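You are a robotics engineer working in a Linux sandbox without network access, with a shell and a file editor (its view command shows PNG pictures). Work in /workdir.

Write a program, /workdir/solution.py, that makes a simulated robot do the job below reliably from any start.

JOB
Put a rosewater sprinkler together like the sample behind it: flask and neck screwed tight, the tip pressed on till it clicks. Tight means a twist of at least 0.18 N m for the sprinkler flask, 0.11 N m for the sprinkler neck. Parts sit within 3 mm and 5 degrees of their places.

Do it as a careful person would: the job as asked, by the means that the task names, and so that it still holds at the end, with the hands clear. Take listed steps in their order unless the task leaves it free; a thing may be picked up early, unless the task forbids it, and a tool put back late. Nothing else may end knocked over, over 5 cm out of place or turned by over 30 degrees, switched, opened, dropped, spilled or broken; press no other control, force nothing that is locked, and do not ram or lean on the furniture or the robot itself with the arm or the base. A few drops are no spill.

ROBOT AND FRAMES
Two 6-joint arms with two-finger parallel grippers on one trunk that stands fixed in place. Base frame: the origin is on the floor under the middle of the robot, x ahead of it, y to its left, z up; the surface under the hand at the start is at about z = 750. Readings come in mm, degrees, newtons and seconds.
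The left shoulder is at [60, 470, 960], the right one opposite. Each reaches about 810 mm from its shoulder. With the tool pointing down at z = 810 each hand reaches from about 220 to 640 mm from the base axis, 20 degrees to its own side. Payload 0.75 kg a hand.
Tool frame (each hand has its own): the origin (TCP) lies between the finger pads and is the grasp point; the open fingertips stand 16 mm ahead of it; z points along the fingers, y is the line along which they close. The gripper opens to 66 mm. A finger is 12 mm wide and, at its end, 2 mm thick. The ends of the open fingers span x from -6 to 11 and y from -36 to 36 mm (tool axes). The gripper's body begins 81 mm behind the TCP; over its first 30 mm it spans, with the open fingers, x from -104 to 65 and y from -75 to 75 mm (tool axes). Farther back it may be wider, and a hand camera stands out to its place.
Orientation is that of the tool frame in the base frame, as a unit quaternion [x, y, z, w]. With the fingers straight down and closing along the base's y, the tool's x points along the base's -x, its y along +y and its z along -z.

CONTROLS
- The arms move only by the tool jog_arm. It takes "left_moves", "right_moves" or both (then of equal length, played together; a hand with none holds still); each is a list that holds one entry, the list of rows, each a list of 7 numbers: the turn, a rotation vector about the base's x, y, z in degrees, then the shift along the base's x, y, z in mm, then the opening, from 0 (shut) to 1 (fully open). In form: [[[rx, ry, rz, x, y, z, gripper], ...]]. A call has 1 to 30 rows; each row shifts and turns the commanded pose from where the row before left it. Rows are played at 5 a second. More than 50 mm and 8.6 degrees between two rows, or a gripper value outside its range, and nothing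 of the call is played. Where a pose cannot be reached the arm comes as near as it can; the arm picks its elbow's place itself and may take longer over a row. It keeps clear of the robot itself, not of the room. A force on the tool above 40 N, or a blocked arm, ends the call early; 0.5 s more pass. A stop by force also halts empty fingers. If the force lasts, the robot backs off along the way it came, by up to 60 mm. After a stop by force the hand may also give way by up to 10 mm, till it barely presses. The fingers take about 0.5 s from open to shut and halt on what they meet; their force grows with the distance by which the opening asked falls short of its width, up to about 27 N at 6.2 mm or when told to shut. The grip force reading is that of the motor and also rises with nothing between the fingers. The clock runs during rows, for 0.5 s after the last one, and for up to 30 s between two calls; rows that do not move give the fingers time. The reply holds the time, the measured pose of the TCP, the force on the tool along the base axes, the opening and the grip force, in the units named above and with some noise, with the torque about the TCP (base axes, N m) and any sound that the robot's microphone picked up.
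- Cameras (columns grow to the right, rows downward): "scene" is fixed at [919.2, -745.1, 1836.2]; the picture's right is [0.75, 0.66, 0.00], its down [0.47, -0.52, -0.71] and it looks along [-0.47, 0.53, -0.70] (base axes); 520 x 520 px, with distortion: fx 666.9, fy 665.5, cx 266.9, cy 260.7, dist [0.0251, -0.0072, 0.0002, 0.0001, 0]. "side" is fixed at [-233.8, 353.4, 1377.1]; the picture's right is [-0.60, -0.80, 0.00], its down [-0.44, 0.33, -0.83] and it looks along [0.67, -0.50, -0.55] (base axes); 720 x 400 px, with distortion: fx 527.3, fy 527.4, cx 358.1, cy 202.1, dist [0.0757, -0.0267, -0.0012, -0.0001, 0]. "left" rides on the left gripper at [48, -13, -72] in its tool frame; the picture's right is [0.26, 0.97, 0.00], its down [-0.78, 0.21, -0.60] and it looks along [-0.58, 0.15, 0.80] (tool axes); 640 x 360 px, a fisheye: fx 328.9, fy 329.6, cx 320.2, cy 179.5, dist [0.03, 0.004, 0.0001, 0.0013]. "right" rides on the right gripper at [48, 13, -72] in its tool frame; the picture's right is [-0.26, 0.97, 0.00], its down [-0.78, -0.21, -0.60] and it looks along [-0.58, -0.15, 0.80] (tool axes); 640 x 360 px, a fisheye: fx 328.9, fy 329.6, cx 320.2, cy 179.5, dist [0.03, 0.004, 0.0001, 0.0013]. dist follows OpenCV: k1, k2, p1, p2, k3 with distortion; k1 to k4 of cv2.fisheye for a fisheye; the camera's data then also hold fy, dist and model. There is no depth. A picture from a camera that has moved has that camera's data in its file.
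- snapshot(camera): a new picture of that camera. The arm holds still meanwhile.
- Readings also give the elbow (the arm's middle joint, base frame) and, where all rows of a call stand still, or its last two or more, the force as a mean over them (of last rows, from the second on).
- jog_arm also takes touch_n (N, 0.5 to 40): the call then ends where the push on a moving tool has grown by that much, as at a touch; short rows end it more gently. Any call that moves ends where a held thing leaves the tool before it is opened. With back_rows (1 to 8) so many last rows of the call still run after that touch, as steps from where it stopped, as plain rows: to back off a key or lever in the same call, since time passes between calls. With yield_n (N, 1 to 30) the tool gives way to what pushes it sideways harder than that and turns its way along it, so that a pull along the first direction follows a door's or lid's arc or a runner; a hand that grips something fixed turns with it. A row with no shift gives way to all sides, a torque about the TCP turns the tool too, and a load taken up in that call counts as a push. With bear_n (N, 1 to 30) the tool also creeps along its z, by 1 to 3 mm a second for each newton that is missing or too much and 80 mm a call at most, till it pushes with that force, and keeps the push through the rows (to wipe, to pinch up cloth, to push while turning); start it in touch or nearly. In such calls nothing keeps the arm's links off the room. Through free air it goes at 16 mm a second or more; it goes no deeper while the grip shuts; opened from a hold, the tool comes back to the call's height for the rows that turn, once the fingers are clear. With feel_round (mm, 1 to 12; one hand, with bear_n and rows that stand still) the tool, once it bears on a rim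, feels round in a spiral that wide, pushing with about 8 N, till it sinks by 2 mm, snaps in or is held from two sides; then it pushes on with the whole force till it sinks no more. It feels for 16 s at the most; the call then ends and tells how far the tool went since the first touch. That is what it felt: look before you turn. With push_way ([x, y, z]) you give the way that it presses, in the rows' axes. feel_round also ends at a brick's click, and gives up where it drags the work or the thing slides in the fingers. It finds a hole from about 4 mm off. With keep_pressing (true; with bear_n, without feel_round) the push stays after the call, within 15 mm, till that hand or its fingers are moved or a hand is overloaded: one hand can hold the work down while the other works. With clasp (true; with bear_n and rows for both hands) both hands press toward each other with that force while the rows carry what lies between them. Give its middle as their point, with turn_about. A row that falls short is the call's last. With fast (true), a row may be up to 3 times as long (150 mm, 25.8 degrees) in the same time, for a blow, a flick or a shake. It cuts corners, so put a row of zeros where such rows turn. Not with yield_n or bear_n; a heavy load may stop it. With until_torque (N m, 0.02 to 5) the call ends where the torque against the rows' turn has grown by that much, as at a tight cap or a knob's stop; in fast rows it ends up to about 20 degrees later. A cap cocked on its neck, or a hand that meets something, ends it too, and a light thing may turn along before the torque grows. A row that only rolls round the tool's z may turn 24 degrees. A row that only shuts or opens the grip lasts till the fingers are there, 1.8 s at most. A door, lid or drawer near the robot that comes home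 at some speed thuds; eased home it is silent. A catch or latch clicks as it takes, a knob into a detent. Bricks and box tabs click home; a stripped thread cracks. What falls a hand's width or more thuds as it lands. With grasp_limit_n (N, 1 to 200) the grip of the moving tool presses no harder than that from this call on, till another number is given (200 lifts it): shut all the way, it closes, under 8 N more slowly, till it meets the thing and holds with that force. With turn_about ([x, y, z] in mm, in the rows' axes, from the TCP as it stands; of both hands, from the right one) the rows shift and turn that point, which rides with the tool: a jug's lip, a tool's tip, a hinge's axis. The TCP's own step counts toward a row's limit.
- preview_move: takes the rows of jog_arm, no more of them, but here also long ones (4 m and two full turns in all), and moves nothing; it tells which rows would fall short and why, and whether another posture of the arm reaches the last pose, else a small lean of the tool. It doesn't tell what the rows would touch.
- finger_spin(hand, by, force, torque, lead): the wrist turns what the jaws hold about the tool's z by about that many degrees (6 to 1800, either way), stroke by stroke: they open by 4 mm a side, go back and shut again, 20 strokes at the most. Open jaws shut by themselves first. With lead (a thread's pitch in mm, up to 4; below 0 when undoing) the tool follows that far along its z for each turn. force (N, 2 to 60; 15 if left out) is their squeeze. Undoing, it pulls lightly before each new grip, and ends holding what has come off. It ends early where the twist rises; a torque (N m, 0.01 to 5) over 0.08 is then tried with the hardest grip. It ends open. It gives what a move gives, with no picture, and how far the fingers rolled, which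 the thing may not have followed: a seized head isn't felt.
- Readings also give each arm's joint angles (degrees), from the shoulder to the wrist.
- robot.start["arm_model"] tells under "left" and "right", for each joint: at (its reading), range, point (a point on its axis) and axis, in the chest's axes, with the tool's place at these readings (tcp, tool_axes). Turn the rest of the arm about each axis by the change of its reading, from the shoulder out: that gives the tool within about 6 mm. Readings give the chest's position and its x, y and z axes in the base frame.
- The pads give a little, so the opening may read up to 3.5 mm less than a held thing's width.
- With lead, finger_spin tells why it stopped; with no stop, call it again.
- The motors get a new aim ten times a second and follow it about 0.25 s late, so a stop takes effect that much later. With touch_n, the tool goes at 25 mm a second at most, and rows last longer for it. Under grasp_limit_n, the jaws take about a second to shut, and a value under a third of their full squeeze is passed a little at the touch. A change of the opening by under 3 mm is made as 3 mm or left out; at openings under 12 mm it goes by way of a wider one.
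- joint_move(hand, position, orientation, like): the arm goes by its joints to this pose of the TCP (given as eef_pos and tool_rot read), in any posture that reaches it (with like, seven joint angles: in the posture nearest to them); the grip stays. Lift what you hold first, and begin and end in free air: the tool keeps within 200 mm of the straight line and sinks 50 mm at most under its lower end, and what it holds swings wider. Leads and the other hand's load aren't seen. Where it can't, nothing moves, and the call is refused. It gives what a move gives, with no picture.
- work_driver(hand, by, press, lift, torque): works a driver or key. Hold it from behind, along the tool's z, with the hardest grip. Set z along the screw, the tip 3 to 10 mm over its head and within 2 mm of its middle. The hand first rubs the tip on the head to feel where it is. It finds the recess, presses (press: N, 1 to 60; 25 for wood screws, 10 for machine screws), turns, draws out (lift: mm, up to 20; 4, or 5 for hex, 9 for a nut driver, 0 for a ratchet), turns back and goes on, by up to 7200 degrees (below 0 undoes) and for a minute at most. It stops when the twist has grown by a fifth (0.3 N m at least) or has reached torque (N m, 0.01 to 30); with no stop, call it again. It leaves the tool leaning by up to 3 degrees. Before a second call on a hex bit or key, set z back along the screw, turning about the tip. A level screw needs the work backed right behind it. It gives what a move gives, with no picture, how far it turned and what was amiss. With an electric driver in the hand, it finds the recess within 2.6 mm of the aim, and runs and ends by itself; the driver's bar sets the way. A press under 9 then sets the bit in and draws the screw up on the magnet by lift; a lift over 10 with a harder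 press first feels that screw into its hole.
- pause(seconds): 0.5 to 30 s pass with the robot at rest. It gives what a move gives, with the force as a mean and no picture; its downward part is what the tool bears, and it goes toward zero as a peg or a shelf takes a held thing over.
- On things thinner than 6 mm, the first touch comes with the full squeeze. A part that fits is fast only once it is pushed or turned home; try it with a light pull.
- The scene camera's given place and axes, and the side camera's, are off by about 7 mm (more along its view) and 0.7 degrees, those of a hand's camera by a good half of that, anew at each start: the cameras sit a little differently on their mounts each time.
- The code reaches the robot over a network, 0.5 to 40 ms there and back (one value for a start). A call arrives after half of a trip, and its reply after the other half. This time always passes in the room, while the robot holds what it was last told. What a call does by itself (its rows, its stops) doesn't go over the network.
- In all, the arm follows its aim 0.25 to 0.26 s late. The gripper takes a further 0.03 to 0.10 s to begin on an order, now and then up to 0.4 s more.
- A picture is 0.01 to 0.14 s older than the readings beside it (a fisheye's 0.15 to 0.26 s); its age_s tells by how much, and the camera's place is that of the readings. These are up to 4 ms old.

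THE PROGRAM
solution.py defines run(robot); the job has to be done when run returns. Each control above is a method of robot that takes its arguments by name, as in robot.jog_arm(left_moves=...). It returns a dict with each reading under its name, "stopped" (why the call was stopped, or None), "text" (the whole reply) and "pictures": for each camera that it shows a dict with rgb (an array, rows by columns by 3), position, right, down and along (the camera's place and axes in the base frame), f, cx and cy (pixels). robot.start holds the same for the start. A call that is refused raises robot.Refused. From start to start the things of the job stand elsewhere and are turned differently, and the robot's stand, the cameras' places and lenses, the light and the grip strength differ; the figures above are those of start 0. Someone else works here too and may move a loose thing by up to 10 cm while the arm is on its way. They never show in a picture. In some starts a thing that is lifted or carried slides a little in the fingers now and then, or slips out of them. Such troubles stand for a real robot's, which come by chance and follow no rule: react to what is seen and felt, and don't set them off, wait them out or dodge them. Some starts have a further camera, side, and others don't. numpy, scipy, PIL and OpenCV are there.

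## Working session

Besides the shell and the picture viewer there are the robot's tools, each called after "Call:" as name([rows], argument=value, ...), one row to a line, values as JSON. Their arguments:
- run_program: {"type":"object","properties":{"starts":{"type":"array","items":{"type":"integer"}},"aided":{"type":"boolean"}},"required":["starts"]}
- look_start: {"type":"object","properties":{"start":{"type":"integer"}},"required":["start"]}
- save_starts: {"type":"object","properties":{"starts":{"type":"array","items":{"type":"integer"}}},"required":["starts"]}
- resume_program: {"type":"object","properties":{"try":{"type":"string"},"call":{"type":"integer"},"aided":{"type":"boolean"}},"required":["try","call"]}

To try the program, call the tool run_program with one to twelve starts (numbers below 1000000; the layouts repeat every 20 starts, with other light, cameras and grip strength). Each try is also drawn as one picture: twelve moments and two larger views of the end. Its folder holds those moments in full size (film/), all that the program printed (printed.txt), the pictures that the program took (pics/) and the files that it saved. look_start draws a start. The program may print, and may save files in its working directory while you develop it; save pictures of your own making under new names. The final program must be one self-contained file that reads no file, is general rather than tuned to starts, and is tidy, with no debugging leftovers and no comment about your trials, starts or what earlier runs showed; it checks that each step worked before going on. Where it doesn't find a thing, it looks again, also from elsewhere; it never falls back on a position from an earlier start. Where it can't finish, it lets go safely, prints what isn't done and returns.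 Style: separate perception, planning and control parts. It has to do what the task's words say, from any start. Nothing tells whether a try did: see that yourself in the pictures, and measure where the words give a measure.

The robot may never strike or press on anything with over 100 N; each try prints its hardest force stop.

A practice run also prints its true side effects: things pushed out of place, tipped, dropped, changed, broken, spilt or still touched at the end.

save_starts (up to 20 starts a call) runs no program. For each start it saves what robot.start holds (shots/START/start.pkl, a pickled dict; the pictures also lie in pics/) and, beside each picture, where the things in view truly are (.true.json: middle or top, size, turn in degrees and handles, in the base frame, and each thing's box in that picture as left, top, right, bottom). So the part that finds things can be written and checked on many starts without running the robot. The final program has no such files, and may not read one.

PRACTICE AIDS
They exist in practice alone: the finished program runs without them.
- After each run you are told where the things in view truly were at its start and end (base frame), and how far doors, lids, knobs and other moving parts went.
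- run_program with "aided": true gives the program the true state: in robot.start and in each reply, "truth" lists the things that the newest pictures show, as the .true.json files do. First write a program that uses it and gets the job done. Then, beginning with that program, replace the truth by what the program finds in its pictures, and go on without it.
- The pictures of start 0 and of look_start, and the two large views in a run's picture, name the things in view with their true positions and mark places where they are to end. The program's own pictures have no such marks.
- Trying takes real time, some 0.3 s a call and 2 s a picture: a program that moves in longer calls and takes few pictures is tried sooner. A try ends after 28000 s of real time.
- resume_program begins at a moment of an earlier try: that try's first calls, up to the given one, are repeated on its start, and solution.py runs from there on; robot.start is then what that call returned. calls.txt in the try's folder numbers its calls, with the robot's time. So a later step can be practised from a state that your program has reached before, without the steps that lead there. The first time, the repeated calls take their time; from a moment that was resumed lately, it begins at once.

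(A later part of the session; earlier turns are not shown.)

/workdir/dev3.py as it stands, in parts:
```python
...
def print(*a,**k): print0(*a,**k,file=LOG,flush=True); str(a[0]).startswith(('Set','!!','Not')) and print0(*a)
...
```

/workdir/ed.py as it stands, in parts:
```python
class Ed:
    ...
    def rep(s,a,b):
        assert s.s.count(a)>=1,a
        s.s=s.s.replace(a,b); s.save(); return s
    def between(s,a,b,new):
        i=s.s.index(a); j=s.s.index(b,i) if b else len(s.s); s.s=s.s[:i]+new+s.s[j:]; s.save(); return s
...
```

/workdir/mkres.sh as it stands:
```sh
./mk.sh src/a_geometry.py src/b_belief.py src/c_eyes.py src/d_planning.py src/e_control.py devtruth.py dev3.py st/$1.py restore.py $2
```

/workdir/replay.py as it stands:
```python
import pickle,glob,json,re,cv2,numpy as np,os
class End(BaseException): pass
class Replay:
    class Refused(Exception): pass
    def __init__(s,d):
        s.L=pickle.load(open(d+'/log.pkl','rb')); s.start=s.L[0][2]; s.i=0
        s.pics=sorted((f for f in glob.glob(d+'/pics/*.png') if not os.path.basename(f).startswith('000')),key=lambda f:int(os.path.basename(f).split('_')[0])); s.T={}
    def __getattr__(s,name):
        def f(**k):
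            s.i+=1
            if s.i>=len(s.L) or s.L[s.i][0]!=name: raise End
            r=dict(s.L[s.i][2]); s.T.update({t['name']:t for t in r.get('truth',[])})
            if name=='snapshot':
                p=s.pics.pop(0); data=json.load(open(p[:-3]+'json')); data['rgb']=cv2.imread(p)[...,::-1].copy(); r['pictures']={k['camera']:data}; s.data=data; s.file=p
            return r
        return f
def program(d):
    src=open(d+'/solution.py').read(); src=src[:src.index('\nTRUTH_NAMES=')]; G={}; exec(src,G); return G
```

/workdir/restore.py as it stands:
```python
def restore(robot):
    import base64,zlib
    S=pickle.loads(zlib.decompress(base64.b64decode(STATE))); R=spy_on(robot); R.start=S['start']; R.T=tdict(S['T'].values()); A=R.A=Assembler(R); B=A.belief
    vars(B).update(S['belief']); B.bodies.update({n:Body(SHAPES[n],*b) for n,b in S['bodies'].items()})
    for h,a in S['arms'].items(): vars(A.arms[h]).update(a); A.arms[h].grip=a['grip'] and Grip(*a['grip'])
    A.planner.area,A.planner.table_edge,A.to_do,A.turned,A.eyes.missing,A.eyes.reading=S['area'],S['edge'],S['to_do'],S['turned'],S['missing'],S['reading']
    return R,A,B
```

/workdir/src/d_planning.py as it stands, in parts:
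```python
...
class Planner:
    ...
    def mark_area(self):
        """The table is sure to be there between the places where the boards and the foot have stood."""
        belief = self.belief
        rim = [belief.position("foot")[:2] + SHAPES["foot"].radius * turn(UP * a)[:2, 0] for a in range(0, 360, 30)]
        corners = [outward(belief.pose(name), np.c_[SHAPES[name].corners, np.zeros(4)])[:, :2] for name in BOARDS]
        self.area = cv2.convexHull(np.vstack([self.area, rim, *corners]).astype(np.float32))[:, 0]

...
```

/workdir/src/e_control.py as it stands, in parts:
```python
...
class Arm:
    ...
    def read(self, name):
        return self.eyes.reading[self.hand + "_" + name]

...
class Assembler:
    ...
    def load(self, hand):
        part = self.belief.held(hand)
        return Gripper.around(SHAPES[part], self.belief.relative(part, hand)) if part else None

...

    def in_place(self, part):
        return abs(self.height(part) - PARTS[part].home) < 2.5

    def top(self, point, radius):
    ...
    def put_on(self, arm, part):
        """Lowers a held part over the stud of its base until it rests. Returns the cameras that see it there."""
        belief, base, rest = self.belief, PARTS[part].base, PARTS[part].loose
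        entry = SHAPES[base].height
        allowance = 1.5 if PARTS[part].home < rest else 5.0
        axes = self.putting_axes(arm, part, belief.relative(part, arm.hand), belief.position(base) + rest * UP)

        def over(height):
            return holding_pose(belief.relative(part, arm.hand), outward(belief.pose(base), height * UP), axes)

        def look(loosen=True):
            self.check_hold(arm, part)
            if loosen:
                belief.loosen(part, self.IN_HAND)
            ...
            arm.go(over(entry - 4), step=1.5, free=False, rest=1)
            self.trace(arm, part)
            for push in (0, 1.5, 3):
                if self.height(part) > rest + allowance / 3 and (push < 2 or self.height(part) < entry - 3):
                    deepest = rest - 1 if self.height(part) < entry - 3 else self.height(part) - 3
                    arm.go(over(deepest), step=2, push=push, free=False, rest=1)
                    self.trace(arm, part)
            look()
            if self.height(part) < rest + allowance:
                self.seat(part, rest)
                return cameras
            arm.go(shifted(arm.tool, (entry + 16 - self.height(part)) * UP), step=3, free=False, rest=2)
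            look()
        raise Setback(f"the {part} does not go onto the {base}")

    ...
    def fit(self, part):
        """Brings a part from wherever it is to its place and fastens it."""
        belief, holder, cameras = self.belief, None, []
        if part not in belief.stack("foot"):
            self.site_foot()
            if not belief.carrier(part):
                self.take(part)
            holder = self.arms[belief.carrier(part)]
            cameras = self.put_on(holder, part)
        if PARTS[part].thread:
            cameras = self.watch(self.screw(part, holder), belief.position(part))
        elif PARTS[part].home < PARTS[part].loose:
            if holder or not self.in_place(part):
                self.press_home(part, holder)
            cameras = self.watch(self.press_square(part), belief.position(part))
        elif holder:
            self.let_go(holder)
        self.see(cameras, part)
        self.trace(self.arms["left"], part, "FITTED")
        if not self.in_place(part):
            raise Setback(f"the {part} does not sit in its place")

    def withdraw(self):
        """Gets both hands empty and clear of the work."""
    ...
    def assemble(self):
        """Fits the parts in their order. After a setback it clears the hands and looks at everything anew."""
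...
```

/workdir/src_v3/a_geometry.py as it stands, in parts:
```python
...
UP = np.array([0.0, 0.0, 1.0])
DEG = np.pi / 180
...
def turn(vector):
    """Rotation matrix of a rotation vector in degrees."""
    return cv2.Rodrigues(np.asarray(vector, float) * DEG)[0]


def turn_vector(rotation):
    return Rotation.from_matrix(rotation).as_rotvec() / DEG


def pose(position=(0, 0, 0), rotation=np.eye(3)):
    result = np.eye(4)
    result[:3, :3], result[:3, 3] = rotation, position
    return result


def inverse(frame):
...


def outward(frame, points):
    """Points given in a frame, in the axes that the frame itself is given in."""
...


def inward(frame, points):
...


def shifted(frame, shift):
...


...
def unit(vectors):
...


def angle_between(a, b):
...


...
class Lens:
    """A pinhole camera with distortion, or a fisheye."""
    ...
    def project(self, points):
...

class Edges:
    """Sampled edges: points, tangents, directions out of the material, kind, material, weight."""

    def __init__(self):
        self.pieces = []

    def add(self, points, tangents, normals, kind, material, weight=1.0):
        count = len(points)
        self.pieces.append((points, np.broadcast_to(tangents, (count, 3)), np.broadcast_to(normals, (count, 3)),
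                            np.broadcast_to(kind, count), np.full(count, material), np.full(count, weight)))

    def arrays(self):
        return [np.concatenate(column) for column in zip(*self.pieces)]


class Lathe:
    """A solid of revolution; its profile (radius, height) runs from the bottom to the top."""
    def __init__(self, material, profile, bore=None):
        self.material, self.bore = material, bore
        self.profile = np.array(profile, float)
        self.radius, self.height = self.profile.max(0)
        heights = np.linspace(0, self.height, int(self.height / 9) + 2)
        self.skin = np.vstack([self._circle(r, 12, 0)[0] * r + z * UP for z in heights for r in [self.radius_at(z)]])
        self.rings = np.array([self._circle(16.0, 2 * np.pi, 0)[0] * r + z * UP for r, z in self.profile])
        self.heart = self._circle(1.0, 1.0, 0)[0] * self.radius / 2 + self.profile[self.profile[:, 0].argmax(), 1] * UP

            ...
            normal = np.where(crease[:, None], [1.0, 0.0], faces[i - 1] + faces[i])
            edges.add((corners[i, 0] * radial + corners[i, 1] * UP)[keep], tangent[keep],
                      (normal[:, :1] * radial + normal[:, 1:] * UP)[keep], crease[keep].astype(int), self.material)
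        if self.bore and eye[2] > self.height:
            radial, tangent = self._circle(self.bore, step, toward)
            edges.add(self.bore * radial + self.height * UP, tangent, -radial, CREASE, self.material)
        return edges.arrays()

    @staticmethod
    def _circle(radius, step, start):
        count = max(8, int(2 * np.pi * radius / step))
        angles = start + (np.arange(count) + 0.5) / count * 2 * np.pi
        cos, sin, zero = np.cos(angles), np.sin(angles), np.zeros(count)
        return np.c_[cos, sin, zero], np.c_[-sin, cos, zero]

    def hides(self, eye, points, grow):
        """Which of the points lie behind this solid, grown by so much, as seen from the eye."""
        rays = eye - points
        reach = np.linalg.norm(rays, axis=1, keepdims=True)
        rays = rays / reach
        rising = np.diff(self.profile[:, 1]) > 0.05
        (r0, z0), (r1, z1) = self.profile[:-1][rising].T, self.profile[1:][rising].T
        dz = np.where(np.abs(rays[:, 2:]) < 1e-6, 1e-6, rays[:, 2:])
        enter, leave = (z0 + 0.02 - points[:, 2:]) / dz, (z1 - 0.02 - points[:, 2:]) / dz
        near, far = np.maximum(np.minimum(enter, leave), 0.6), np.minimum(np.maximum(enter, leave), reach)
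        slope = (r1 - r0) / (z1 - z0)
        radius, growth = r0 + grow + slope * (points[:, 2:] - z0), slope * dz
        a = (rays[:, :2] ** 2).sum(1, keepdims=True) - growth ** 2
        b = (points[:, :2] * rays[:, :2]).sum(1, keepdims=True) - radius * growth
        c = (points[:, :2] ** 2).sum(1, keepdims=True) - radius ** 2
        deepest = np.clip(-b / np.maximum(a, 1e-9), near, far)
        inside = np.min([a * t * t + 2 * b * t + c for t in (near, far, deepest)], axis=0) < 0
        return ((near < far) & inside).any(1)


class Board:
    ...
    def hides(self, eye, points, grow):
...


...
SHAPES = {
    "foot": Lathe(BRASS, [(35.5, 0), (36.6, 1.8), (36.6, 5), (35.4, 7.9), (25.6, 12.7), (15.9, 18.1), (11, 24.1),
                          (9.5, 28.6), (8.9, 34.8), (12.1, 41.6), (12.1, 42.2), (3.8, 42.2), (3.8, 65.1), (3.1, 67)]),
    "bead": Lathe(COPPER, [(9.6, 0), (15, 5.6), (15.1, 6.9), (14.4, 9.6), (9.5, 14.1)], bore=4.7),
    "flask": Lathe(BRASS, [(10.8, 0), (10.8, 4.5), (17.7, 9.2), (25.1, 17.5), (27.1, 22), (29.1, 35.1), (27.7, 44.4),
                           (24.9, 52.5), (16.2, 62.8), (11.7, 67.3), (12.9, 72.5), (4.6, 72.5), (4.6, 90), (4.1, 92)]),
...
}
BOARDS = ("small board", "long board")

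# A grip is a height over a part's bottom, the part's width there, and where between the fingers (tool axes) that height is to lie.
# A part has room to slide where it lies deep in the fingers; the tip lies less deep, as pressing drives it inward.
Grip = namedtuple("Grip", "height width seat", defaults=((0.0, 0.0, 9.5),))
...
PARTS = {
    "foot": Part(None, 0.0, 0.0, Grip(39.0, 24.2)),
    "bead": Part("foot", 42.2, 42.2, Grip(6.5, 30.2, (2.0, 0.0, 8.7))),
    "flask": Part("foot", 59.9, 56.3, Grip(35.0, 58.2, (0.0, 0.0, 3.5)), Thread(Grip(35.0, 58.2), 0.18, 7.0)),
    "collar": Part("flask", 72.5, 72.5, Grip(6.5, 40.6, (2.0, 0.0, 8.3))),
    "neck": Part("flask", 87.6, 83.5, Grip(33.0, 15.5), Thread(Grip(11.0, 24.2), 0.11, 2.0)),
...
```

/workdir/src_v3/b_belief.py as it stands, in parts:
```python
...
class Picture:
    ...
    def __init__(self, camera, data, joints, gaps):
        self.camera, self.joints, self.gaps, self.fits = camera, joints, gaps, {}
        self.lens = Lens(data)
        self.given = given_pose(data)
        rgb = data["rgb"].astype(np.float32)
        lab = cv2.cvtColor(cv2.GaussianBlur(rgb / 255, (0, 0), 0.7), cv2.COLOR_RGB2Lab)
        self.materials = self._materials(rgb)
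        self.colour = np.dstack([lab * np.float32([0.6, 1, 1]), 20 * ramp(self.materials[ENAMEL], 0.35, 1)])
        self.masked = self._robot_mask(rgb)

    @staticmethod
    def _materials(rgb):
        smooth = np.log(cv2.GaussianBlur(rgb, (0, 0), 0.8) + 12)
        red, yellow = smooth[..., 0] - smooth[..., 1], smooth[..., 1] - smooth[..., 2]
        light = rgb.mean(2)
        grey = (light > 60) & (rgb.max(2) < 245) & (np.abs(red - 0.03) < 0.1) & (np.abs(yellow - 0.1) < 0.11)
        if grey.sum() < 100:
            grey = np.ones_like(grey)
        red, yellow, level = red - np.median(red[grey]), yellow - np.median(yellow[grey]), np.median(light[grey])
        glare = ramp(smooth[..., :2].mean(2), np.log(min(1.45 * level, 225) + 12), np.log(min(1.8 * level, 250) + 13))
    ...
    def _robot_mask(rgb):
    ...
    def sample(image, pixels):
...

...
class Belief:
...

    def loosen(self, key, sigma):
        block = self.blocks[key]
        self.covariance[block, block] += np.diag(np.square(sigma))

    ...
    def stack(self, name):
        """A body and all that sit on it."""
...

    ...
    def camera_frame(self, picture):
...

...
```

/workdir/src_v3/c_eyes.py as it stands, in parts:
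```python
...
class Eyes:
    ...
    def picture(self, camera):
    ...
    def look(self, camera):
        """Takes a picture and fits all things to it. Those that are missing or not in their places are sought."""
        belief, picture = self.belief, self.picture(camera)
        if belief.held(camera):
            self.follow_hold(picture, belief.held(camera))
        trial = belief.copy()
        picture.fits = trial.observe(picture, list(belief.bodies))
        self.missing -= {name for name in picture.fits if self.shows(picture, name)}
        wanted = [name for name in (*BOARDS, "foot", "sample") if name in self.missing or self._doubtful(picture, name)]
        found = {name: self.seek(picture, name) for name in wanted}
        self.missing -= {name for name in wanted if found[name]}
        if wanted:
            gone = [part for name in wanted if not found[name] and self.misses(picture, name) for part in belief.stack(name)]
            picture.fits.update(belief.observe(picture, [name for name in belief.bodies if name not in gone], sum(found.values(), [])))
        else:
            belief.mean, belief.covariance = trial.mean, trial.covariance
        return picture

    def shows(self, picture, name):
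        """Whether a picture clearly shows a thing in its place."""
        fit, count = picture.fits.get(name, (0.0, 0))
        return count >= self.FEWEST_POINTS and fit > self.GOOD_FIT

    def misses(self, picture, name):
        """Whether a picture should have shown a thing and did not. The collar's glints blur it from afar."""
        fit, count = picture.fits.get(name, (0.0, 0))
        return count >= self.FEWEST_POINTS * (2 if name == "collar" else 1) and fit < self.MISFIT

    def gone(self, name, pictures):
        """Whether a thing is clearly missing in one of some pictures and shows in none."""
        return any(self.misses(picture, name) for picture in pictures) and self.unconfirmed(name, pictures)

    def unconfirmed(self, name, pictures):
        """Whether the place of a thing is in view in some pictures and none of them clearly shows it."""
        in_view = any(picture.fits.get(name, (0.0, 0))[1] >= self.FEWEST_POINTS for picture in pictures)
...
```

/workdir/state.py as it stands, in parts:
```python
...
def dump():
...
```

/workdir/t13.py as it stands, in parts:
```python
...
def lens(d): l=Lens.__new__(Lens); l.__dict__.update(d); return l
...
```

Call:
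resume_program(try="040_start19", call=543, aided=true)

```text
start 19: the program ran to its end; ended at 834 s after 7 calls; force stops 0; side effects: sp rose is still touched; picture: runs/045_start19/film.png
truly, at the start (base frame, mm): sprinkler foot middle [457.0, 54.0, 783.0], turned 103.0 degrees; copper bead middle [347.0, -123.0, 777.0], turned 77.0 degrees; green petal collar middle [440.0, 173.0, 775.0], turned 99.0 degrees; sprinkler flask middle [426.0, 262.0, 808.0], turned 99.0 degrees; sprinkler neck middle [334.0, -181.0, 811.0], turned 77.0 degrees; pierced sprinkler tip middle [361.0, -64.0, 776.0], turned 77.0 degrees; small peg board middle [433.0, 217.0, 764.0], turned -81.0 degrees; long peg board middle [347.0, -123.0, 764.0], turned -103.0 degrees; sample sign middle [549.0, 170.0, 769.0], turned -76.0 degrees; water jug middle [400.0, -350.0, 855.0], turned -70.0 degrees; sample sprinkler middle [604.0, 304.0, 879.0], turned 99.0 degrees
truly, at the end (base frame, mm): sprinkler foot middle [334.0, 54.0, 783.0], turned 115.0 degrees; copper bead middle [334.0, 55.0, 799.0], turned -168.0 degrees; green petal collar middle [334.0, 54.0, 883.0], turned 105.0 degrees; sprinkler flask middle [334.0, 54.0, 852.0], turned 48.0 degrees; sprinkler neck middle [334.0, 54.0, 938.0], turned 124.0 degrees; pierced sprinkler tip middle [236.0, -306.0, 1072.0], turned 46.0 degrees; water jug middle [400.0, -350.0, 855.0], turned -70.0 degrees; long peg board middle [348.0, -122.0, 764.0], turned -103.0 degrees; small peg board middle [433.0, 217.0, 764.0], turned -81.0 degrees; sample sign middle [549.0, 170.0, 769.0], turned -76.0 degrees; sample sprinkler middle [604.0, 304.0, 879.0], turned 99.0 degrees
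!! held T [334.0, 56.0, 999.0] 7 [983.0, 1015.0] neck 0 F [1.2, -2.3, 0.6] z 1044.9 rel [ 0.  0. 96.] False
!! free T [334.0, 56.0, 999.0] 7 [983.0, 1015.0] neck 0 F [-0.9, 0.5, 1.3] z 1044.9 rel [ 0.  0. 96.] False
!! Traceback (most recent call last):
  File "solution.py", line 2134, in run
    arm.travel(over(24)); A.see([arm.hand],part); arm.go(over(10),step=4,rest=2); A.see([arm.hand],part); arm.set_gap(0); arm.settle(over(3),1.5); show('over')
                          ~~~~~^^^^^^^^^^^^^^^^^
  File "solution.py", line 1659, in see
    raise Setback(f"the {name} is not where it was")
<run_path>.Setback: the tip is not where it was
```

```bash
cd /workdir && grep -v "head pan" runs/043_start25/dev.txt | sed -n '/== take tip/,/#509/p' | grep "look" | cut -c1-150; ls runs/043_start25/pics | grep png | sed -n '120,136p' | tr '\n' ' '; cat ov.py
```

```text
  look 102 #468 r smal:0.56 samp:0.35 fing:0.58 
  look 103 #470 r smal:0.59 samp:0.32 fing:0.59 
  look 104 #472 r smal:0.57 samp:0.28 long:0.56 fing:0.57 
  look 105 #474 r smal:0.55 samp:0.28 long:0.57 fing:0.60 
  look 106 #476 r coll:0.15 flas:0.44 samp:0.24 long:0.57 tip:0.47 fing:0.62 
  look 107 #478 r flas:0.43 samp:0.28 long:0.56 tip:0.46 fing:0.62 
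  look 108 #480 r flas:0.45 samp:0.30 foot:0.51 long:0.56 tip:0.42 fing:0.65 
  look 109 #482 r samp:0.31 foot:0.40 long:0.55 tip:0.40 fing:0.65 
  look 110 #484 r samp:0.32 foot:0.43 long:0.51 tip:0.28 fing:0.59 
  look 111 #487 r samp:0.35 foot:0.47 long:0.52 tip:0.16  hold [ 5.65  0.01 25.3 ] [-11.45  -0.25]
  look 112 #490 r flas:0.30 samp:0.28 foot:0.45 long:0.55 tip:0.26  hold [ 5.62 -0.   25.33] [-11.03  -0.2 ]
  look 113 #494 r long:0.52 neck:0.42 tip:0.28  hold [ 5.95  0.34 25.76] [-10.35  -0.74]
  look 114 #495 l smal:0.45 coll:0.22 flas:0.40 samp:0.24 long:0.36 neck:0.46 tip:0.30 fing:0.60 
  look 115 #497 r long:0.55 neck:0.42 tip:0.29  hold [ 5.8   0.43 25.99] [-10.22  -1.32]
  look 116 #498 l smal:0.47 coll:0.26 flas:0.42 samp:0.23 long:0.39 neck:0.48 tip:0.51 fing:0.61 
  look 117 #500 r long:0.54 neck:0.42 tip:0.28  hold [ 5.77  0.46 26.02] [-10.17  -1.51]
  look 118 #501 l smal:0.43 coll:0.26 flas:0.39 samp:0.23 long:0.33 neck:0.45 tip:0.50 fing:0.59 
  look 119 #508 r coll:0.26 long:0.53 neck:0.43 tip:0.25  hold [ 5.79  0.52 26.13] [-10.17  -1.71]
  look 120 #509 l smal:0.47 coll:0.22 flas:0.41 samp:0.24 long:0.37 neck:0.50 tip:0.43 fing:0.60 
545_right.png 546_left.png 548_right.png 549_left.png 556_right.png 557_left.png 577_left.png 579_left.png 583_right.png 585_right.png 589_right.png 593_right.png 596_left.png 599_left.png 604_right.png 606_right.png 608_right.png import sys; from tools import *
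run=sys.argv[1]; ims=[cv2.imread('runs/%s/o%02d.jpg'%(run,int(i)))[...,::-1] for i in sys.argv[2:]]; save('a',grid(ims,2 if len(ims)<5 else 3))
```

```bash
cd /workdir && python - <<'EOF'
import cv2,numpy as np,glob,os
def pics(run): return sorted((f for f in glob.glob(f'runs/{run}/pics/*.png') if not os.path.basename(f).startswith('000')),key=lambda f:int(os.path.basename(f).split('_')[0]))
rows=[]
P=pics('043_start25'); print(len(P),[os.path.basename(p) for p in P[109:122]])
def crop(im,c,s,z): x,y=c; return cv2.resize(im[max(0,y-s):y+s,max(0,x-s):x+s],(z,z),interpolation=cv2.INTER_CUBIC)
a=[cv2.imread(P[i]) for i in (110,117,118,119,120)]
cv2.imwrite('v/a.png',np.vstack([np.hstack([a[1],a[2]]),np.hstack([cv2.imread('runs/043_start25/o117.jpg'),cv2.imread('runs/043_start25/o118.jpg')])]))
EOF
```

```text
136 ['529_right.png', '531_right.png', '534_right.png', '537_right.png', '542_right.png', '543_left.png', '545_right.png', '546_left.png', '548_right.png', '549_left.png', '556_right.png', '557_left.png', '577_left.png']
```

View /workdir/v/a.png

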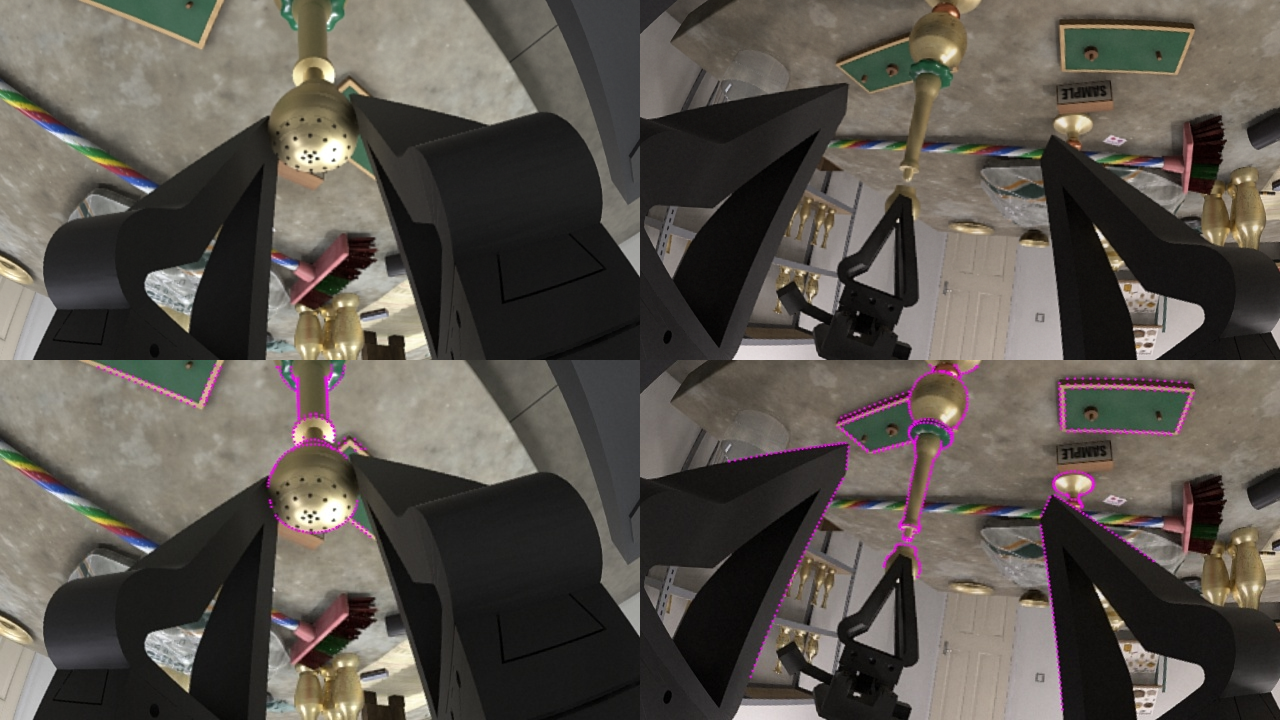

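```bash
cd /workdir && cat > t34.py <<'EOF'
import cv2,numpy as np,glob,os,re
def pics(run): return sorted((f for f in glob.glob(f'{run}/pics/*.png') if not os.path.basename(f).startswith('000')),key=lambda f:int(os.path.basename(f).split('_')[0]))
ims=[]
for d in sorted(glob.glob('runs/04[03]_start*'))+sorted(glob.glob('runs/039_start*')):
    L=open(d+'/dev.txt').read(); i=L.rfind('== put_on')
    if 'tip' not in L[i:i+24]: continue
    m=re.search(r'look (\d+) #\d+ (\w) .*hold',L[i:]); n=int(m[1]); P=pics(d); im=cv2.imread(P[n]); cx=312 if m[2]=='r' else 328
    c=cv2.resize(im[70:190,cx-60:cx+60],(240,240),interpolation=cv2.INTER_CUBIC); cv2.putText(c,d[5:],(2,12),0,.45,(0,255,0)); ims.append(c)
ims=ims[:20]
while len(ims)%5: ims.append(0*ims[0])
cv2.imwrite('v/a.png',np.vstack([np.hstack(ims[i:i+5]) for i in range(0,len(ims),5)]))
EOF
python t34.py
```

```text
(no output)
```

View /workdir/v/a.png

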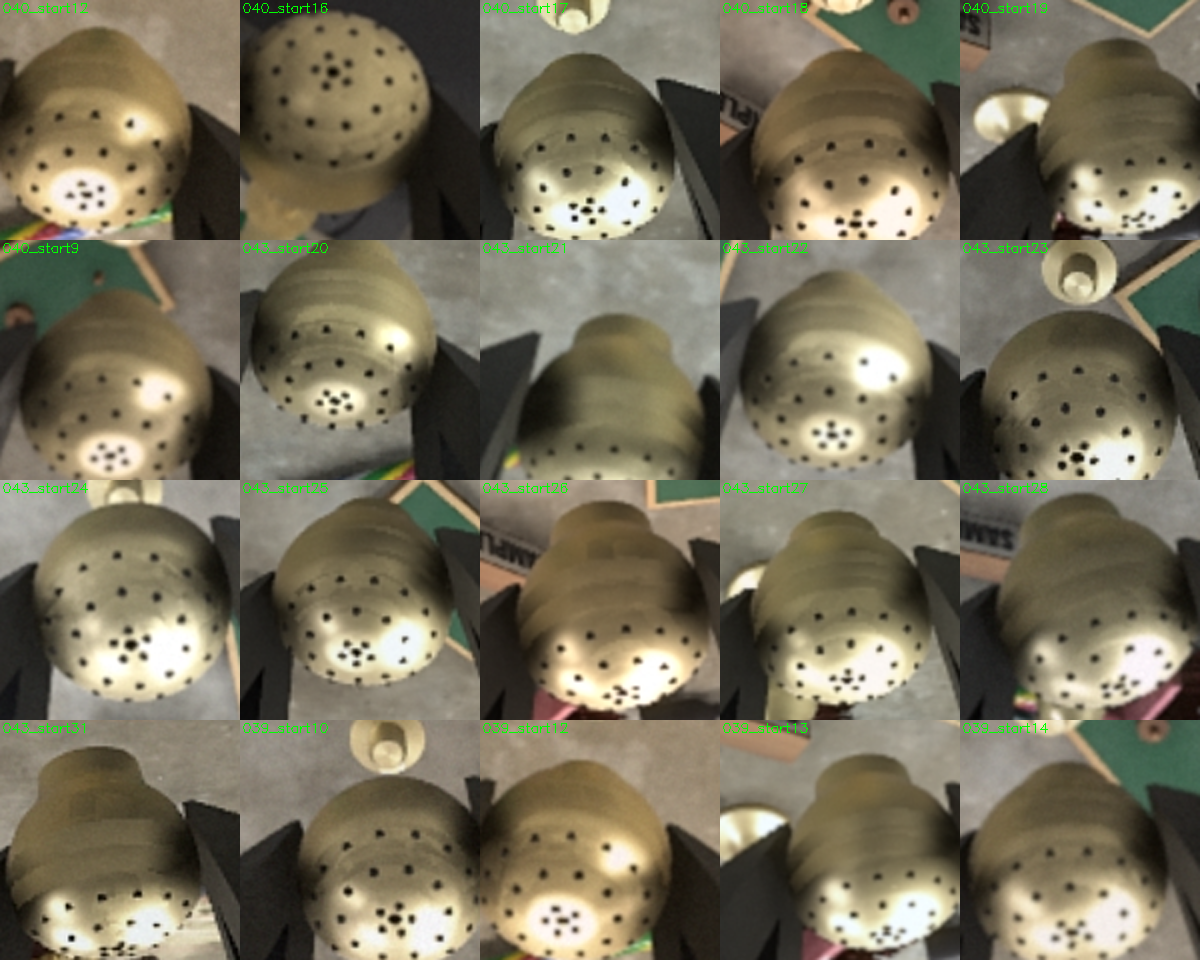

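```bash
cd /workdir && export OMP_NUM_THREADS=1 && cat > t35.py <<'EOF'
import sys,pickle
from replay import *
out=[]
for name in sys.argv[1:]:
    d='runs/'+name; G=program(d); R=Replay(d); A=G['Assembler'](R); l0=G['Eyes'].look
    def look(s,c):
        p=l0(s,c); B=s.belief
        if 'tip' in B.bodies and c in('left','right'):
            cam=B.camera_frame(p)[0]; f=B.pose('tip')
            if np.linalg.norm(cam[:3,3]-f[:3,3])<260 and p.fits.get('tip',(0,0))[1]>10: out.append(dict(run=name,i=R.i,file=R.file,cam=cam,frame=f,parent=B.bodies['tip'].parent,T=R.T.get('pierced sprinkler tip'),camera=c))
        return p
    G['Eyes'].look=look
    try: A.assemble()
    except End: pass
pickle.dump(out,open('tips.pkl','wb')); print(len(out))
EOF
timeout 570 python t35.py 040_start16 040_start19 043_start25 043_start21 043_start23 2>&1 | tail -1
```

```text
175
```

```bash
cd /workdir && export OMP_NUM_THREADS=1 && cat > t36.py <<'EOF'
import pickle,json,cv2,numpy as np
exec(open('src/a_geometry.py').read())
D=pickle.load(open('tips.pkl','rb')); tip=SHAPES['tip']; pts=[]
def specks(rgb):
    grey=cv2.GaussianBlur(rgb.astype(np.float32).mean(2),(0,0),0.6); closed=cv2.morphologyEx(grey,cv2.MORPH_CLOSE,cv2.getStructuringElement(cv2.MORPH_ELLIPSE,(7,7)))
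    return (closed-grey)/(closed+20)
prof=np.vstack([tip.profile[3:],[0,28]]); s=np.r_[0,np.cumsum(np.linalg.norm(np.diff(prof,axis=0),axis=1))]; u=np.arange(0,s[-1],.1); r=np.interp(u,s,prof[:,0]); z=np.interp(u,s,prof[:,1]); a=np.radians(np.arange(0,360,1.))
P=np.stack([r[:,None]*np.cos(a),r[:,None]*np.sin(a),z[:,None]+0*a],-1); acc=[]
for d in D:
    dist=np.linalg.norm(d['cam'][:3,3]-d['frame'][:3,3])
    if d['parent']!='long board' or dist>135: continue
    data=json.load(open(d['file'][:-3]+'json')); data['rgb']=cv2.imread(d['file'])[...,::-1]; L=Lens(data); S=specks(data['rgb'])
    W=outward(d['frame'],P); px=L.project(inward(d['cam'],W)).astype(np.float32); v=cv2.remap(S,px[...,0],px[...,1],1)
    facing=(unit(P-[0,0,15])*unit(inward(d['frame'],d['cam'][:3,3])-P)).sum(-1)>.35
    m=(v*facing).sum(1)/np.maximum(facing.sum(1),1); acc.append(m)
    pk=[i for i in range(8,len(u)-8) if m[i]==m[i-8:i+9].max() and m[i]>.05]
    print(d['run'],d['i'],'%.0f'%dist,[(round(r[i],1),round(z[i],1),round(m[i],2)) for i in pk],'pole %.2f'%m[-1])
EOF
python t36.py | sed 's/np.float64//g; s/np.float32//g' | cut -c1-200
```

```text
040_start16 439 125 [((10.7), (24.5), (0.07)), ((7.1), (27.0), (0.09)), ((2.2), (28.0), (0.12))] pole 0.44
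040_start16 441 111 [((10.6), (24.5), (0.07)), ((7.0), (27.0), (0.1)), ((2.2), (28.0), (0.12))] pole 0.53
040_start19 514 128 [((10.8), (24.4), (0.12)), ((7.1), (27.0), (0.14)), ((2.1), (28.0), (0.18))] pole 0.43
040_start19 516 117 [((10.7), (24.5), (0.11)), ((7.1), (27.0), (0.13)), ((2.0), (28.0), (0.19))] pole 0.35
043_start25 484 122 [((10.8), (24.3), (0.12)), ((7.1), (27.0), (0.14)), ((2.2), (28.0), (0.24))] pole 0.77
043_start21 522 120 [((10.8), (24.4), (0.09)), ((7.2), (27.0), (0.1)), ((2.1), (28.0), (0.11))] pole 0.33
043_start21 524 110 [((10.8), (24.4), (0.1)), ((7.2), (27.0), (0.12)), ((2.1), (28.0), (0.16))] pole 0.33
043_start23 466 129 [((10.9), (24.3), (0.11)), ((7.1), (27.0), (0.14)), ((2.1), (28.0), (0.25))] pole 0.80
043_start23 468 115 [((10.9), (24.3), (0.14)), ((7.1), (27.0), (0.16)), ((2.2), (28.0), (0.28))] pole 0.80
```

```bash
cd /workdir && export OMP_NUM_THREADS=1 && cat > t37.py <<'EOF'
import pickle,json,cv2,numpy as np,time
exec(open('src/a_geometry.py').read()); np.set_printoptions(precision=1,suppress=True)
D=pickle.load(open('tips.pkl','rb'))
def specks(rgb):
    grey=cv2.GaussianBlur(rgb.astype(np.float32).mean(2),(0,0),0.6); closed=cv2.morphologyEx(grey,cv2.MORPH_CLOSE,cv2.getStructuringElement(cv2.MORPH_ELLIPSE,(7,7)))
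    return (closed-grey)/(closed+20)
H=np.vstack([Lathe._circle(r,0.6,0)[0]*r+z*UP for r,z in((10.8,24.4),(7.1,27.0),(2.15,28.0),(0.0,28.0))]); mid=15.5*UP
leans=np.array(list(product(np.arange(-20,20.1,1),np.arange(-20,20.1,1),[0]))); T=np.einsum('mij,nj->mni',Rotation.from_rotvec(leans,degrees=True).as_matrix(),H-mid)
for d in D:
    dist=np.linalg.norm(d['cam'][:3,3]-outward(d['frame'],mid))
    if dist>170: continue
    data=json.load(open(d['file'][:-3]+'json')); data['rgb']=cv2.imread(d['file'])[...,::-1]; L=Lens(data); t=time.time(); S=specks(data['rgb'])
    eye=inward(d['frame'],d['cam'][:3,3])-mid; facing=(unit(T)*unit(eye-T)).sum(-1)>.25
    px=L.project(inward(d['cam'],outward(d['frame'],T+mid))).astype(np.float32); v=cv2.remap(S,px[...,0],px[...,1],1)
    sc=(v*facing).sum(1)/np.maximum(facing.sum(1),40); b=sc.argmax(); far=np.linalg.norm(leans-leans[b],axis=1)>5
    axis=d['frame'][:3,:3]@turn(leans[b])@UP
    print(d['run'][9:],d['i'],(d['parent'] or 'None')[:5],'d%.0f'%dist,'n',facing[b].sum(),'pk %.3f 2nd %.3f med %.3f'%(sc[b],sc[far].max(),np.median(sc)),leans[b,:2],'bel %.1f new %.1f T %d'%(angle_between(d['frame'][:3,2],UP),angle_between(axis,UP),d['T']['tilt']))
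print(time.time()-t)
EOF
python t37.py | cut -c1-200
```

```text
16 92 long  d160 n 139 pk 0.050 2nd 0.032 med 0.011 [ 0. -1.] bel 0.1 new 0.9 T 0
16 435 long  d158 n 193 pk 0.063 2nd 0.031 med 0.017 [ 1. -2.] bel 0.1 new 2.2 T 0
16 437 long  d131 n 182 pk 0.087 2nd 0.042 med 0.021 [ 1. -2.] bel 0.1 new 2.2 T 0
16 439 long  d112 n 173 pk 0.107 2nd 0.053 med 0.025 [ 1. -1.] bel 0.1 new 1.3 T 0
16 441 long  d99 n 158 pk 0.128 2nd 0.059 med 0.027 [ 1. -1.] bel 0.1 new 1.3 T 0
16 447 left d92 n 150 pk 0.138 2nd 0.064 med 0.029 [ 0. -1.] bel 0.5 new 0.8 T 0
16 450 left d92 n 150 pk 0.136 2nd 0.066 med 0.029 [ 0. -1.] bel 0.4 new 0.9 T 0
16 505 None d155 n 150 pk 0.076 2nd 0.046 med 0.020 [-3.  2.] bel 64.9 new 68.5 T 66
16 507 None d127 n 167 pk 0.097 2nd 0.047 med 0.023 [-2.  2.] bel 64.6 new 67.4 T 66
16 509 None d112 n 175 pk 0.107 2nd 0.051 med 0.025 [-1.  2.] bel 64.7 new 66.8 T 66
16 511 None d99 n 179 pk 0.114 2nd 0.050 med 0.024 [-1.  2.] bel 64.8 new 66.8 T 66
16 514 left d93 n 182 pk 0.114 2nd 0.047 med 0.023 [-3.  0.] bel 64.9 new 67.1 T 66
16 517 left d93 n 182 pk 0.115 2nd 0.047 med 0.024 [-3.  0.] bel 64.9 new 67.1 T 66
16 522 left d93 n 180 pk 0.131 2nd 0.059 med 0.029 [-7. -2.] bel 1.0 new 8.2 T 8
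16 525 left d93 n 180 pk 0.131 2nd 0.060 med 0.030 [-7. -1.] bel 0.3 new 7.3 T 6
16 528 left d93 n 181 pk 0.133 2nd 0.061 med 0.030 [-6. -1.] bel 0.4 new 6.4 T 6
16 534 left d93 n 179 pk 0.134 2nd 0.061 med 0.031 [-7. -1.] bel 0.5 new 6.6 T 7
16 537 left d93 n 180 pk 0.133 2nd 0.059 med 0.030 [-7. -1.] bel 0.5 new 7.1 T 7
16 540 left d93 n 179 pk 0.132 2nd 0.059 med 0.030 [-7. -1.] bel 0.3 new 7.4 T 6
16 543 left d93 n 180 pk 0.136 2nd 0.060 med 0.030 [-6. -1.] bel 0.2 new 6.2 T 6
16 549 left d93 n 180 pk 0.134 2nd 0.060 med 0.030 [-6. -1.] bel 0.8 new 5.4 T 5
16 552 left d93 n 180 pk 0.131 2nd 0.060 med 0.029 [-6. -1.] bel 0.6 new 5.9 T 5
16 555 left d93 n 179 pk 0.132 2nd 0.058 med 0.030 [-6. -1.] bel 0.5 new 6.2 T 5
16 558 left d93 n 179 pk 0.135 2nd 0.060 med 0.030 [-6.  0.] bel 0.3 new 6.3 T 5
16 564 left d93 n 179 pk 0.134 2nd 0.059 med 0.029 [-6.  0.] bel 0.5 new 5.6 T 4
16 572 neck d130 n 203 pk 0.087 2nd 0.045 med 0.024 [ 4. -3.] bel 0.3 new 5.3 T 4
19 83 long  d133 n 148 pk 0.031 2nd 0.024 med 0.005 [ 2. -1.] bel 0.1 new 2.2 T 0
19 321 long  d162 n 130 pk 0.136 2nd 0.076 med 0.033 [-1.  1.] bel 0.1 new 1.5 T 0
19 326 long  d159 n 129 pk 0.131 2nd 0.070 med 0.031 [-1.  1.] bel 0.1 new 1.5 T 0
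19 510 long  d159 n 177 pk 0.098 2nd 0.058 med 0.026 [0. 0.] bel 0.1 new 0.1 T 0
19 512 long  d134 n 154 pk 0.138 2nd 0.067 med 0.031 [0. 1.] bel 0.1 new 1.0 T 0
19 514 long  d117 n 137 pk 0.148 2nd 0.084 med 0.036 [0. 1.] bel 0.0 new 1.0 T 0
19 516 long  d108 n 127 pk 0.144 2nd 0.074 med 0.034 [0. 1.] bel 0.0 new 1.0 T 0
19 522 right d104 n 120 pk 0.144 2nd 0.091 med 0.037 [-1.  1.] bel 0.3 new 1.2 T 0
19 525 right d104 n 121 pk 0.145 2nd 0.092 med 0.037 [0. 2.] bel 1.1 new 1.0 T 0
19 529 right d103 n 120 pk 0.154 2nd 0.087 med 0.036 [0. 3.] bel 0.6 new 2.4 T 1
19 532 right d103 n 119 pk 0.154 2nd 0.085 med 0.036 [0. 4.] bel 0.3 new 3.7 T 2
19 535 right d103 n 119 pk 0.156 2nd 0.084 med 0.035 [0. 4.] bel 0.5 new 3.5 T 2
19 542 right d103 n 108 pk 0.141 2nd 0.067 med 0.030 [0. 9.] bel 0.4 new 9.1 T 7
19 552 neck d123 n 145 pk 0.153 2nd 0.076 med 0.035 [-2.  1.] bel 0.2 new 2.3 T 2
25 478 long  d170 n 199 pk 0.106 2nd 0.057 med 0.026 [0. 0.] bel 0.1 new 0.1 T 0
25 480 long  d141 n 184 pk 0.134 2nd 0.062 med 0.030 [ 0. -1.] bel 0.1 new 0.9 T 0
25 482 long  d122 n 177 pk 0.153 2nd 0.068 med 0.034 [0. 0.] bel 0.1 new 0.1 T 0
25 484 long  d109 n 168 pk 0.167 2nd 0.076 med 0.037 [0. 0.] bel 0.1 new 0.1 T 0
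25 487 right d103 n 153 pk 0.171 2nd 0.086 med 0.038 [1. 1.] bel 0.4 new 1.0 T 0
25 490 right d103 n 155 pk 0.171 2nd 0.086 med 0.039 [1. 1.] bel 0.7 new 0.8 T 0
25 494 right d103 n 152 pk 0.167 2nd 0.078 med 0.036 [ 5. -5.] bel 1.3 new 7.4 T 7
25 497 right d103 n 151 pk 0.171 2nd 0.079 med 0.036 [ 5. -4.] bel 0.4 new 6.7 T 7
25 500 right d103 n 151 pk 0.170 2nd 0.078 med 0.036 [ 5. -4.] bel 0.4 new 6.8 T 7
25 508 right d103 n 146 pk 0.166 2nd 0.073 med 0.035 [ 7. -3.] bel 0.4 new 7.5 T 7
25 536 neck d162 n 131 pk 0.092 2nd 0.054 med 0.025 [1. 3.] bel 0.1 new 3.3 T 2
25 543 neck d156 n 154 pk 0.015 2nd 0.014 med 0.011 [  5. -11.] bel 0.1 new 12.0 T 2
25 554 neck d134 n 182 pk 0.140 2nd 0.065 med 0.033 [1. 2.] bel 0.3 new 2.5 T 2
25 556 neck d121 n 175 pk 0.161 2nd 0.074 med 0.037 [0. 2.] bel 0.3 new 2.2 T 2
25 558 neck d108 n 159 pk 0.172 2nd 0.075 med 0.036 [0. 2.] bel 0.3 new 2.3 T 2
25 570 neck d140 n 206 pk 0.119 2nd 0.058 med 0.032 [0. 2.] bel 0.1 new 2.1 T 2
25 572 neck d125 n 193 pk 0.139 2nd 0.065 med 0.034 [-1.  2.] bel 0.1 new 2.3 T 2
25 586 neck d129 n 194 pk 0.137 2nd 0.065 med 0.035 [-1.  1.] bel 0.1 new 1.4 T 0
21 520 long  d128 n 160 pk 0.080 2nd 0.038 med 0.017 [0. 0.] bel 0.1 new 0.1 T 0
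21 522 long  d109 n 137 pk 0.112 2nd 0.057 med 0.026 [0. 0.] bel 0.1 new 0.1 T 0
21 524 long  d100 n 128 pk 0.125 2nd 0.065 med 0.030 [0. 0.] bel 0.1 new 0.1 T 0
21 530 left d98 n 113 pk 0.099 2nd 0.060 med 0.023 [ 1. -2.] bel 0.7 new 1.6 T 0
21 533 left d98 n 113 pk 0.100 2nd 0.058 med 0.022 [ 1. -3.] bel 1.3 new 1.9 T 0
21 537 left d98 n 115 pk 0.112 2nd 0.063 med 0.025 [ 1. -3.] bel 1.6 new 1.9 T 1
21 540 left d98 n 114 pk 0.112 2nd 0.060 med 0.025 [ 2. -4.] bel 0.5 new 4.0 T 2
21 543 left d98 n 114 pk 0.113 2nd 0.063 med 0.024 [ 2. -4.] bel 0.1 new 4.5 T 3
21 548 left d98 n 113 pk 0.111 2nd 0.064 med 0.024 [ 2. -5.] bel 0.5 new 4.9 T 3
21 558 neck d133 n 197 pk 0.076 2nd 0.043 med 0.021 [1. 1.] bel 0.2 new 1.3 T 1
21 560 neck d122 n 185 pk 0.090 2nd 0.042 med 0.023 [2. 1.] bel 0.2 new 2.1 T 1
21 576 neck d123 n 194 pk 0.086 2nd 0.042 med 0.020 [0. 0.] bel 0.2 new 0.2 T 0
23 47 long  d168 n 164 pk 0.176 2nd 0.086 med 0.042 [0. 0.] bel 0.0 new 0.0 T 0
23 74 long  d168 n 166 pk 0.177 2nd 0.086 med 0.041 [ 0. -1.] bel 0.1 new 0.9 T 0
23 77 long  d162 n 159 pk 0.185 2nd 0.089 med 0.044 [ 0. -1.] bel 0.1 new 0.9 T 0
23 84 long  d140 n 139 pk 0.068 2nd 0.046 med 0.013 [1. 0.] bel 0.1 new 1.0 T 0
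23 90 long  d166 n 164 pk 0.178 2nd 0.091 med 0.044 [ 0. -1.] bel 0.1 new 0.9 T 0
23 462 long  d165 n 217 pk 0.107 2nd 0.054 med 0.026 [ 0. -1.] bel 0.1 new 0.9 T 0
23 464 long  d135 n 195 pk 0.139 2nd 0.062 med 0.031 [ 0. -1.] bel 0.1 new 0.9 T 0
23 466 long  d115 n 183 pk 0.170 2nd 0.078 med 0.036 [0. 0.] bel 0.1 new 0.1 T 0
23 468 long  d102 n 178 pk 0.187 2nd 0.087 med 0.043 [ 0. -1.] bel 0.1 new 0.9 T 0
23 472 right d95 n 173 pk 0.188 2nd 0.094 med 0.044 [1. 0.] bel 0.3 new 0.8 T 0
23 475 right d95 n 173 pk 0.184 2nd 0.094 med 0.045 [1. 1.] bel 0.2 new 1.3 T 0
23 479 right d95 n 173 pk 0.175 2nd 0.088 med 0.039 [1. 0.] bel 0.1 new 1.1 T 0
23 482 right d95 n 173 pk 0.173 2nd 0.088 med 0.040 [1. 1.] bel 0.3 new 1.1 T 0
23 485 right d95 n 173 pk 0.173 2nd 0.087 med 0.039 [1. 1.] bel 0.4 new 1.0 T 0
23 492 right d95 n 172 pk 0.181 2nd 0.092 med 0.041 [2. 1.] bel 0.2 new 2.0 T 1
23 504 neck d132 n 198 pk 0.139 2nd 0.067 med 0.033 [0. 1.] bel 0.1 new 0.9 T 0
23 506 neck d117 n 187 pk 0.160 2nd 0.067 med 0.036 [-1.  1.] bel 0.1 new 1.4 T 0
23 520 neck d122 n 192 pk 0.156 2nd 0.072 med 0.037 [0. 1.] bel 0.1 new 0.9 T 0
0.044791460037231445
```

```bash
cd /workdir && export OMP_NUM_THREADS=1 && cat > p8.py <<'EOF'
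from ed import Ed
a=Ed('src/a_geometry.py')
a.rep('''BOARDS = ("small board", "long board")
''','''BOARDS = ("small board", "long board")
TIP_HOLES = np.vstack([circle(radius, 0.6)[0] * radius + height * UP
                       for radius, height in ((10.8, 24.4), (7.1, 27.0), (2.15, 28.0), (0.0, 28.0))])
''')
a.between('''    @staticmethod
    def _circle(''','''    def hides(self, eye, points, grow):
        """Which of the points lie behind this solid''','')
a.rep('''class Edges:
''','''def circle(radius, step, start=0.0):
    """Outward directions and tangents about a step apart on a level circle, from a start in radians."""
    count = max(8, int(2 * np.pi * radius / step))
    angles = start + (np.arange(count) + 0.5) / count * 2 * np.pi
    cos, sin, zero = np.cos(angles), np.sin(angles), np.zeros(count)
    return np.c_[cos, sin, zero], np.c_[-sin, cos, zero]


class Edges:
''')
a.rep("self._circle(r, 12, 0)","circle(r, 12)").rep("self._circle(16.0, 2 * np.pi, 0)","circle(16.0, 2 * np.pi)").rep("self._circle(1.0, 1.0, 0)","circle(1.0, 1.0)").rep("self._circle(","circle(")
a.rep("(2.0, 0.0, 8.7)","(2.0, 0.0, 9.2)")
b=Ed('src/b_belief.py')
b.rep('''        self.masked = self._robot_mask(rgb)

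''','''        self.masked = self._robot_mask(rgb)
        self.specks = self._specks(rgb)

    @staticmethod
    def _specks(rgb):
        """How much darker than its near surroundings each pixel is."""
        light = cv2.GaussianBlur(rgb.mean(2), (0, 0), 0.6)
        around = cv2.morphologyEx(light, cv2.MORPH_CLOSE, cv2.getStructuringElement(cv2.MORPH_ELLIPSE, (7, 7)))
        return (around - light) / (around + 20)

''')
b.rep('''    def loosen(self, key, sigma):''','''    def swivel(self, name, pivot, rotation):
        """Turns a body about one of its points, in its own axes."""
        block = self.blocks[name]
        moved = pose(self.mean[block][3:], turn(self.mean[block][:3])) @ pose(pivot - rotation @ pivot, rotation)
        self.mean[block] = np.r_[turn_vector(moved[:3, :3]), moved[:3, 3]]

    def loosen(self, key, sigma):''')
c=Ed('src/c_eyes.py')
c.rep('''            belief.mean, belief.covariance = trial.mean, trial.covariance
        return picture
''','''            belief.mean, belief.covariance = trial.mean, trial.covariance
        if "tip" in belief.bodies and belief.bodies["tip"].parent not in BOARDS:
            self.read_holes(picture)
        return picture

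    def read_holes(self, picture):
        """The tip's outline hardly tells how it leans; from near by, the rings of holes in its top do."""
        belief, middle = self.belief, 15.5 * UP
        camera = inverse(shifted(belief.pose("tip"), belief.pose("tip")[:3, :3] @ middle)) @ belief.camera_frame(picture)[0]
        if np.linalg.norm(camera[:3, 3]) > 150:
            return
        leans = Rotation.from_rotvec(np.array(list(product(range(-20, 21), range(-20, 21), [0]))) * DEG).as_matrix()
        holes = np.einsum("mij,nj->mni", leans, TIP_HOLES - middle)
        facing = (unit(holes) * unit(camera[:3, 3] - holes)).sum(-1) > 0.25
        darkness = picture.sample(picture.specks, picture.lens.project(inward(camera, holes)))
        scores = (darkness * facing).sum(1) / np.maximum(facing.sum(1), 80)
        if scores.max() > max(0.06, 3 * np.median(scores)):
            belief.swivel("tip", middle, leans[scores.argmax()])
''')
e=Ed('src/e_control.py')
e.rep('''    def in_place(self, part):
        return abs(self.height(part) - PARTS[part].home) < 2.5
''','''    def lean(self, part):
        return angle_between(self.belief.pose(part)[:3, 2], UP)
''')
e.rep("        allowance = 1.5 if PARTS[part].home < rest else 5.0\n","        allowance, steepest = (1.5, 4.0) if PARTS[part].home < rest else (5.0, 20.0)\n")
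e.rep("            if self.height(part) < rest + allowance:\n","            if self.height(part) < rest + allowance and self.lean(part) < steepest:\n")
e.rep("if holder or not self.in_place(part):","if holder or self.height(part) > PARTS[part].home + 2.5:")
e.rep("        if not self.in_place(part):\n","        if abs(self.height(part) - PARTS[part].home) > 2.5 or self.lean(part) > 4.5:\n")
EOF
python p8.py && grep -n "_circle\|in_place" src/*.py; python state.py 043_start25 490; cat > e21.py <<'EOF'
def run(robot):
    R,A,B=restore(robot)
    try: A.fit('tip'); A.withdraw(); print('!! T',R.T['tip'])
    except Exception: print('!!',traceback.format_exc())
EOF
./mkres.sh 043_start25_490 e21.py && python -c "import solution"
```

```text
(no output)
```

Call:
resume_program(try="043_start25", call=490, aided=true)

```text
start 25: the program ran to its end; ended at 904 s after 119 calls; force stops 0; side effects: none; picture: runs/046_start25/film.png
truly, at the start (base frame, mm): sprinkler foot middle [413.0, -7.0, 783.0], turned 55.0 degrees; copper bead middle [452.0, -173.0, 777.0], turned 100.0 degrees; green petal collar middle [454.0, 113.0, 775.0], turned 87.0 degrees; sprinkler flask middle [458.0, 203.0, 808.0], turned 87.0 degrees; sprinkler neck middle [462.0, -232.0, 811.0], turned 100.0 degrees; pierced sprinkler tip middle [442.0, -114.0, 776.0], turned 100.0 degrees; small peg board middle [456.0, 158.0, 764.0], turned -93.0 degrees; long peg board middle [452.0, -173.0, 764.0], turned -80.0 degrees; sample sign middle [548.0, 106.0, 769.0], turned -83.0 degrees; water jug middle [400.0, -450.0, 855.0], turned -70.0 degrees; sample sprinkler middle [652.0, 87.0, 879.0], turned 67.0 degrees
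truly, at the end (base frame, mm): sprinkler foot middle [342.0, -40.0, 783.0], turned 38.0 degrees; copper bead middle [342.0, -39.0, 799.0], turned -150.0 degrees; green petal collar middle [341.0, -39.0, 883.0], turned 57.0 degrees; sprinkler flask middle [342.0, -40.0, 852.0], turned -4.0 degrees; sprinkler neck middle [342.0, -40.0, 938.0], turned 40.0 degrees; pierced sprinkler tip middle [342.0, -40.0, 993.0], turned 112.0 degrees; water jug middle [400.0, -450.0, 855.0], turned -70.0 degrees; long peg board middle [452.0, -172.0, 764.0], turned -80.0 degrees; small peg board middle [455.0, 159.0, 764.0], turned -92.0 degrees
!! T {'name': 'pierced sprinkler tip', 'centre': [342.0, -40.0, 993.0], 'size': [28.0, 28.0, 28.0], 'yaw': 112.0, 'tilt': 0, 'foot_top_z': [979.0, 1007.0]}
```

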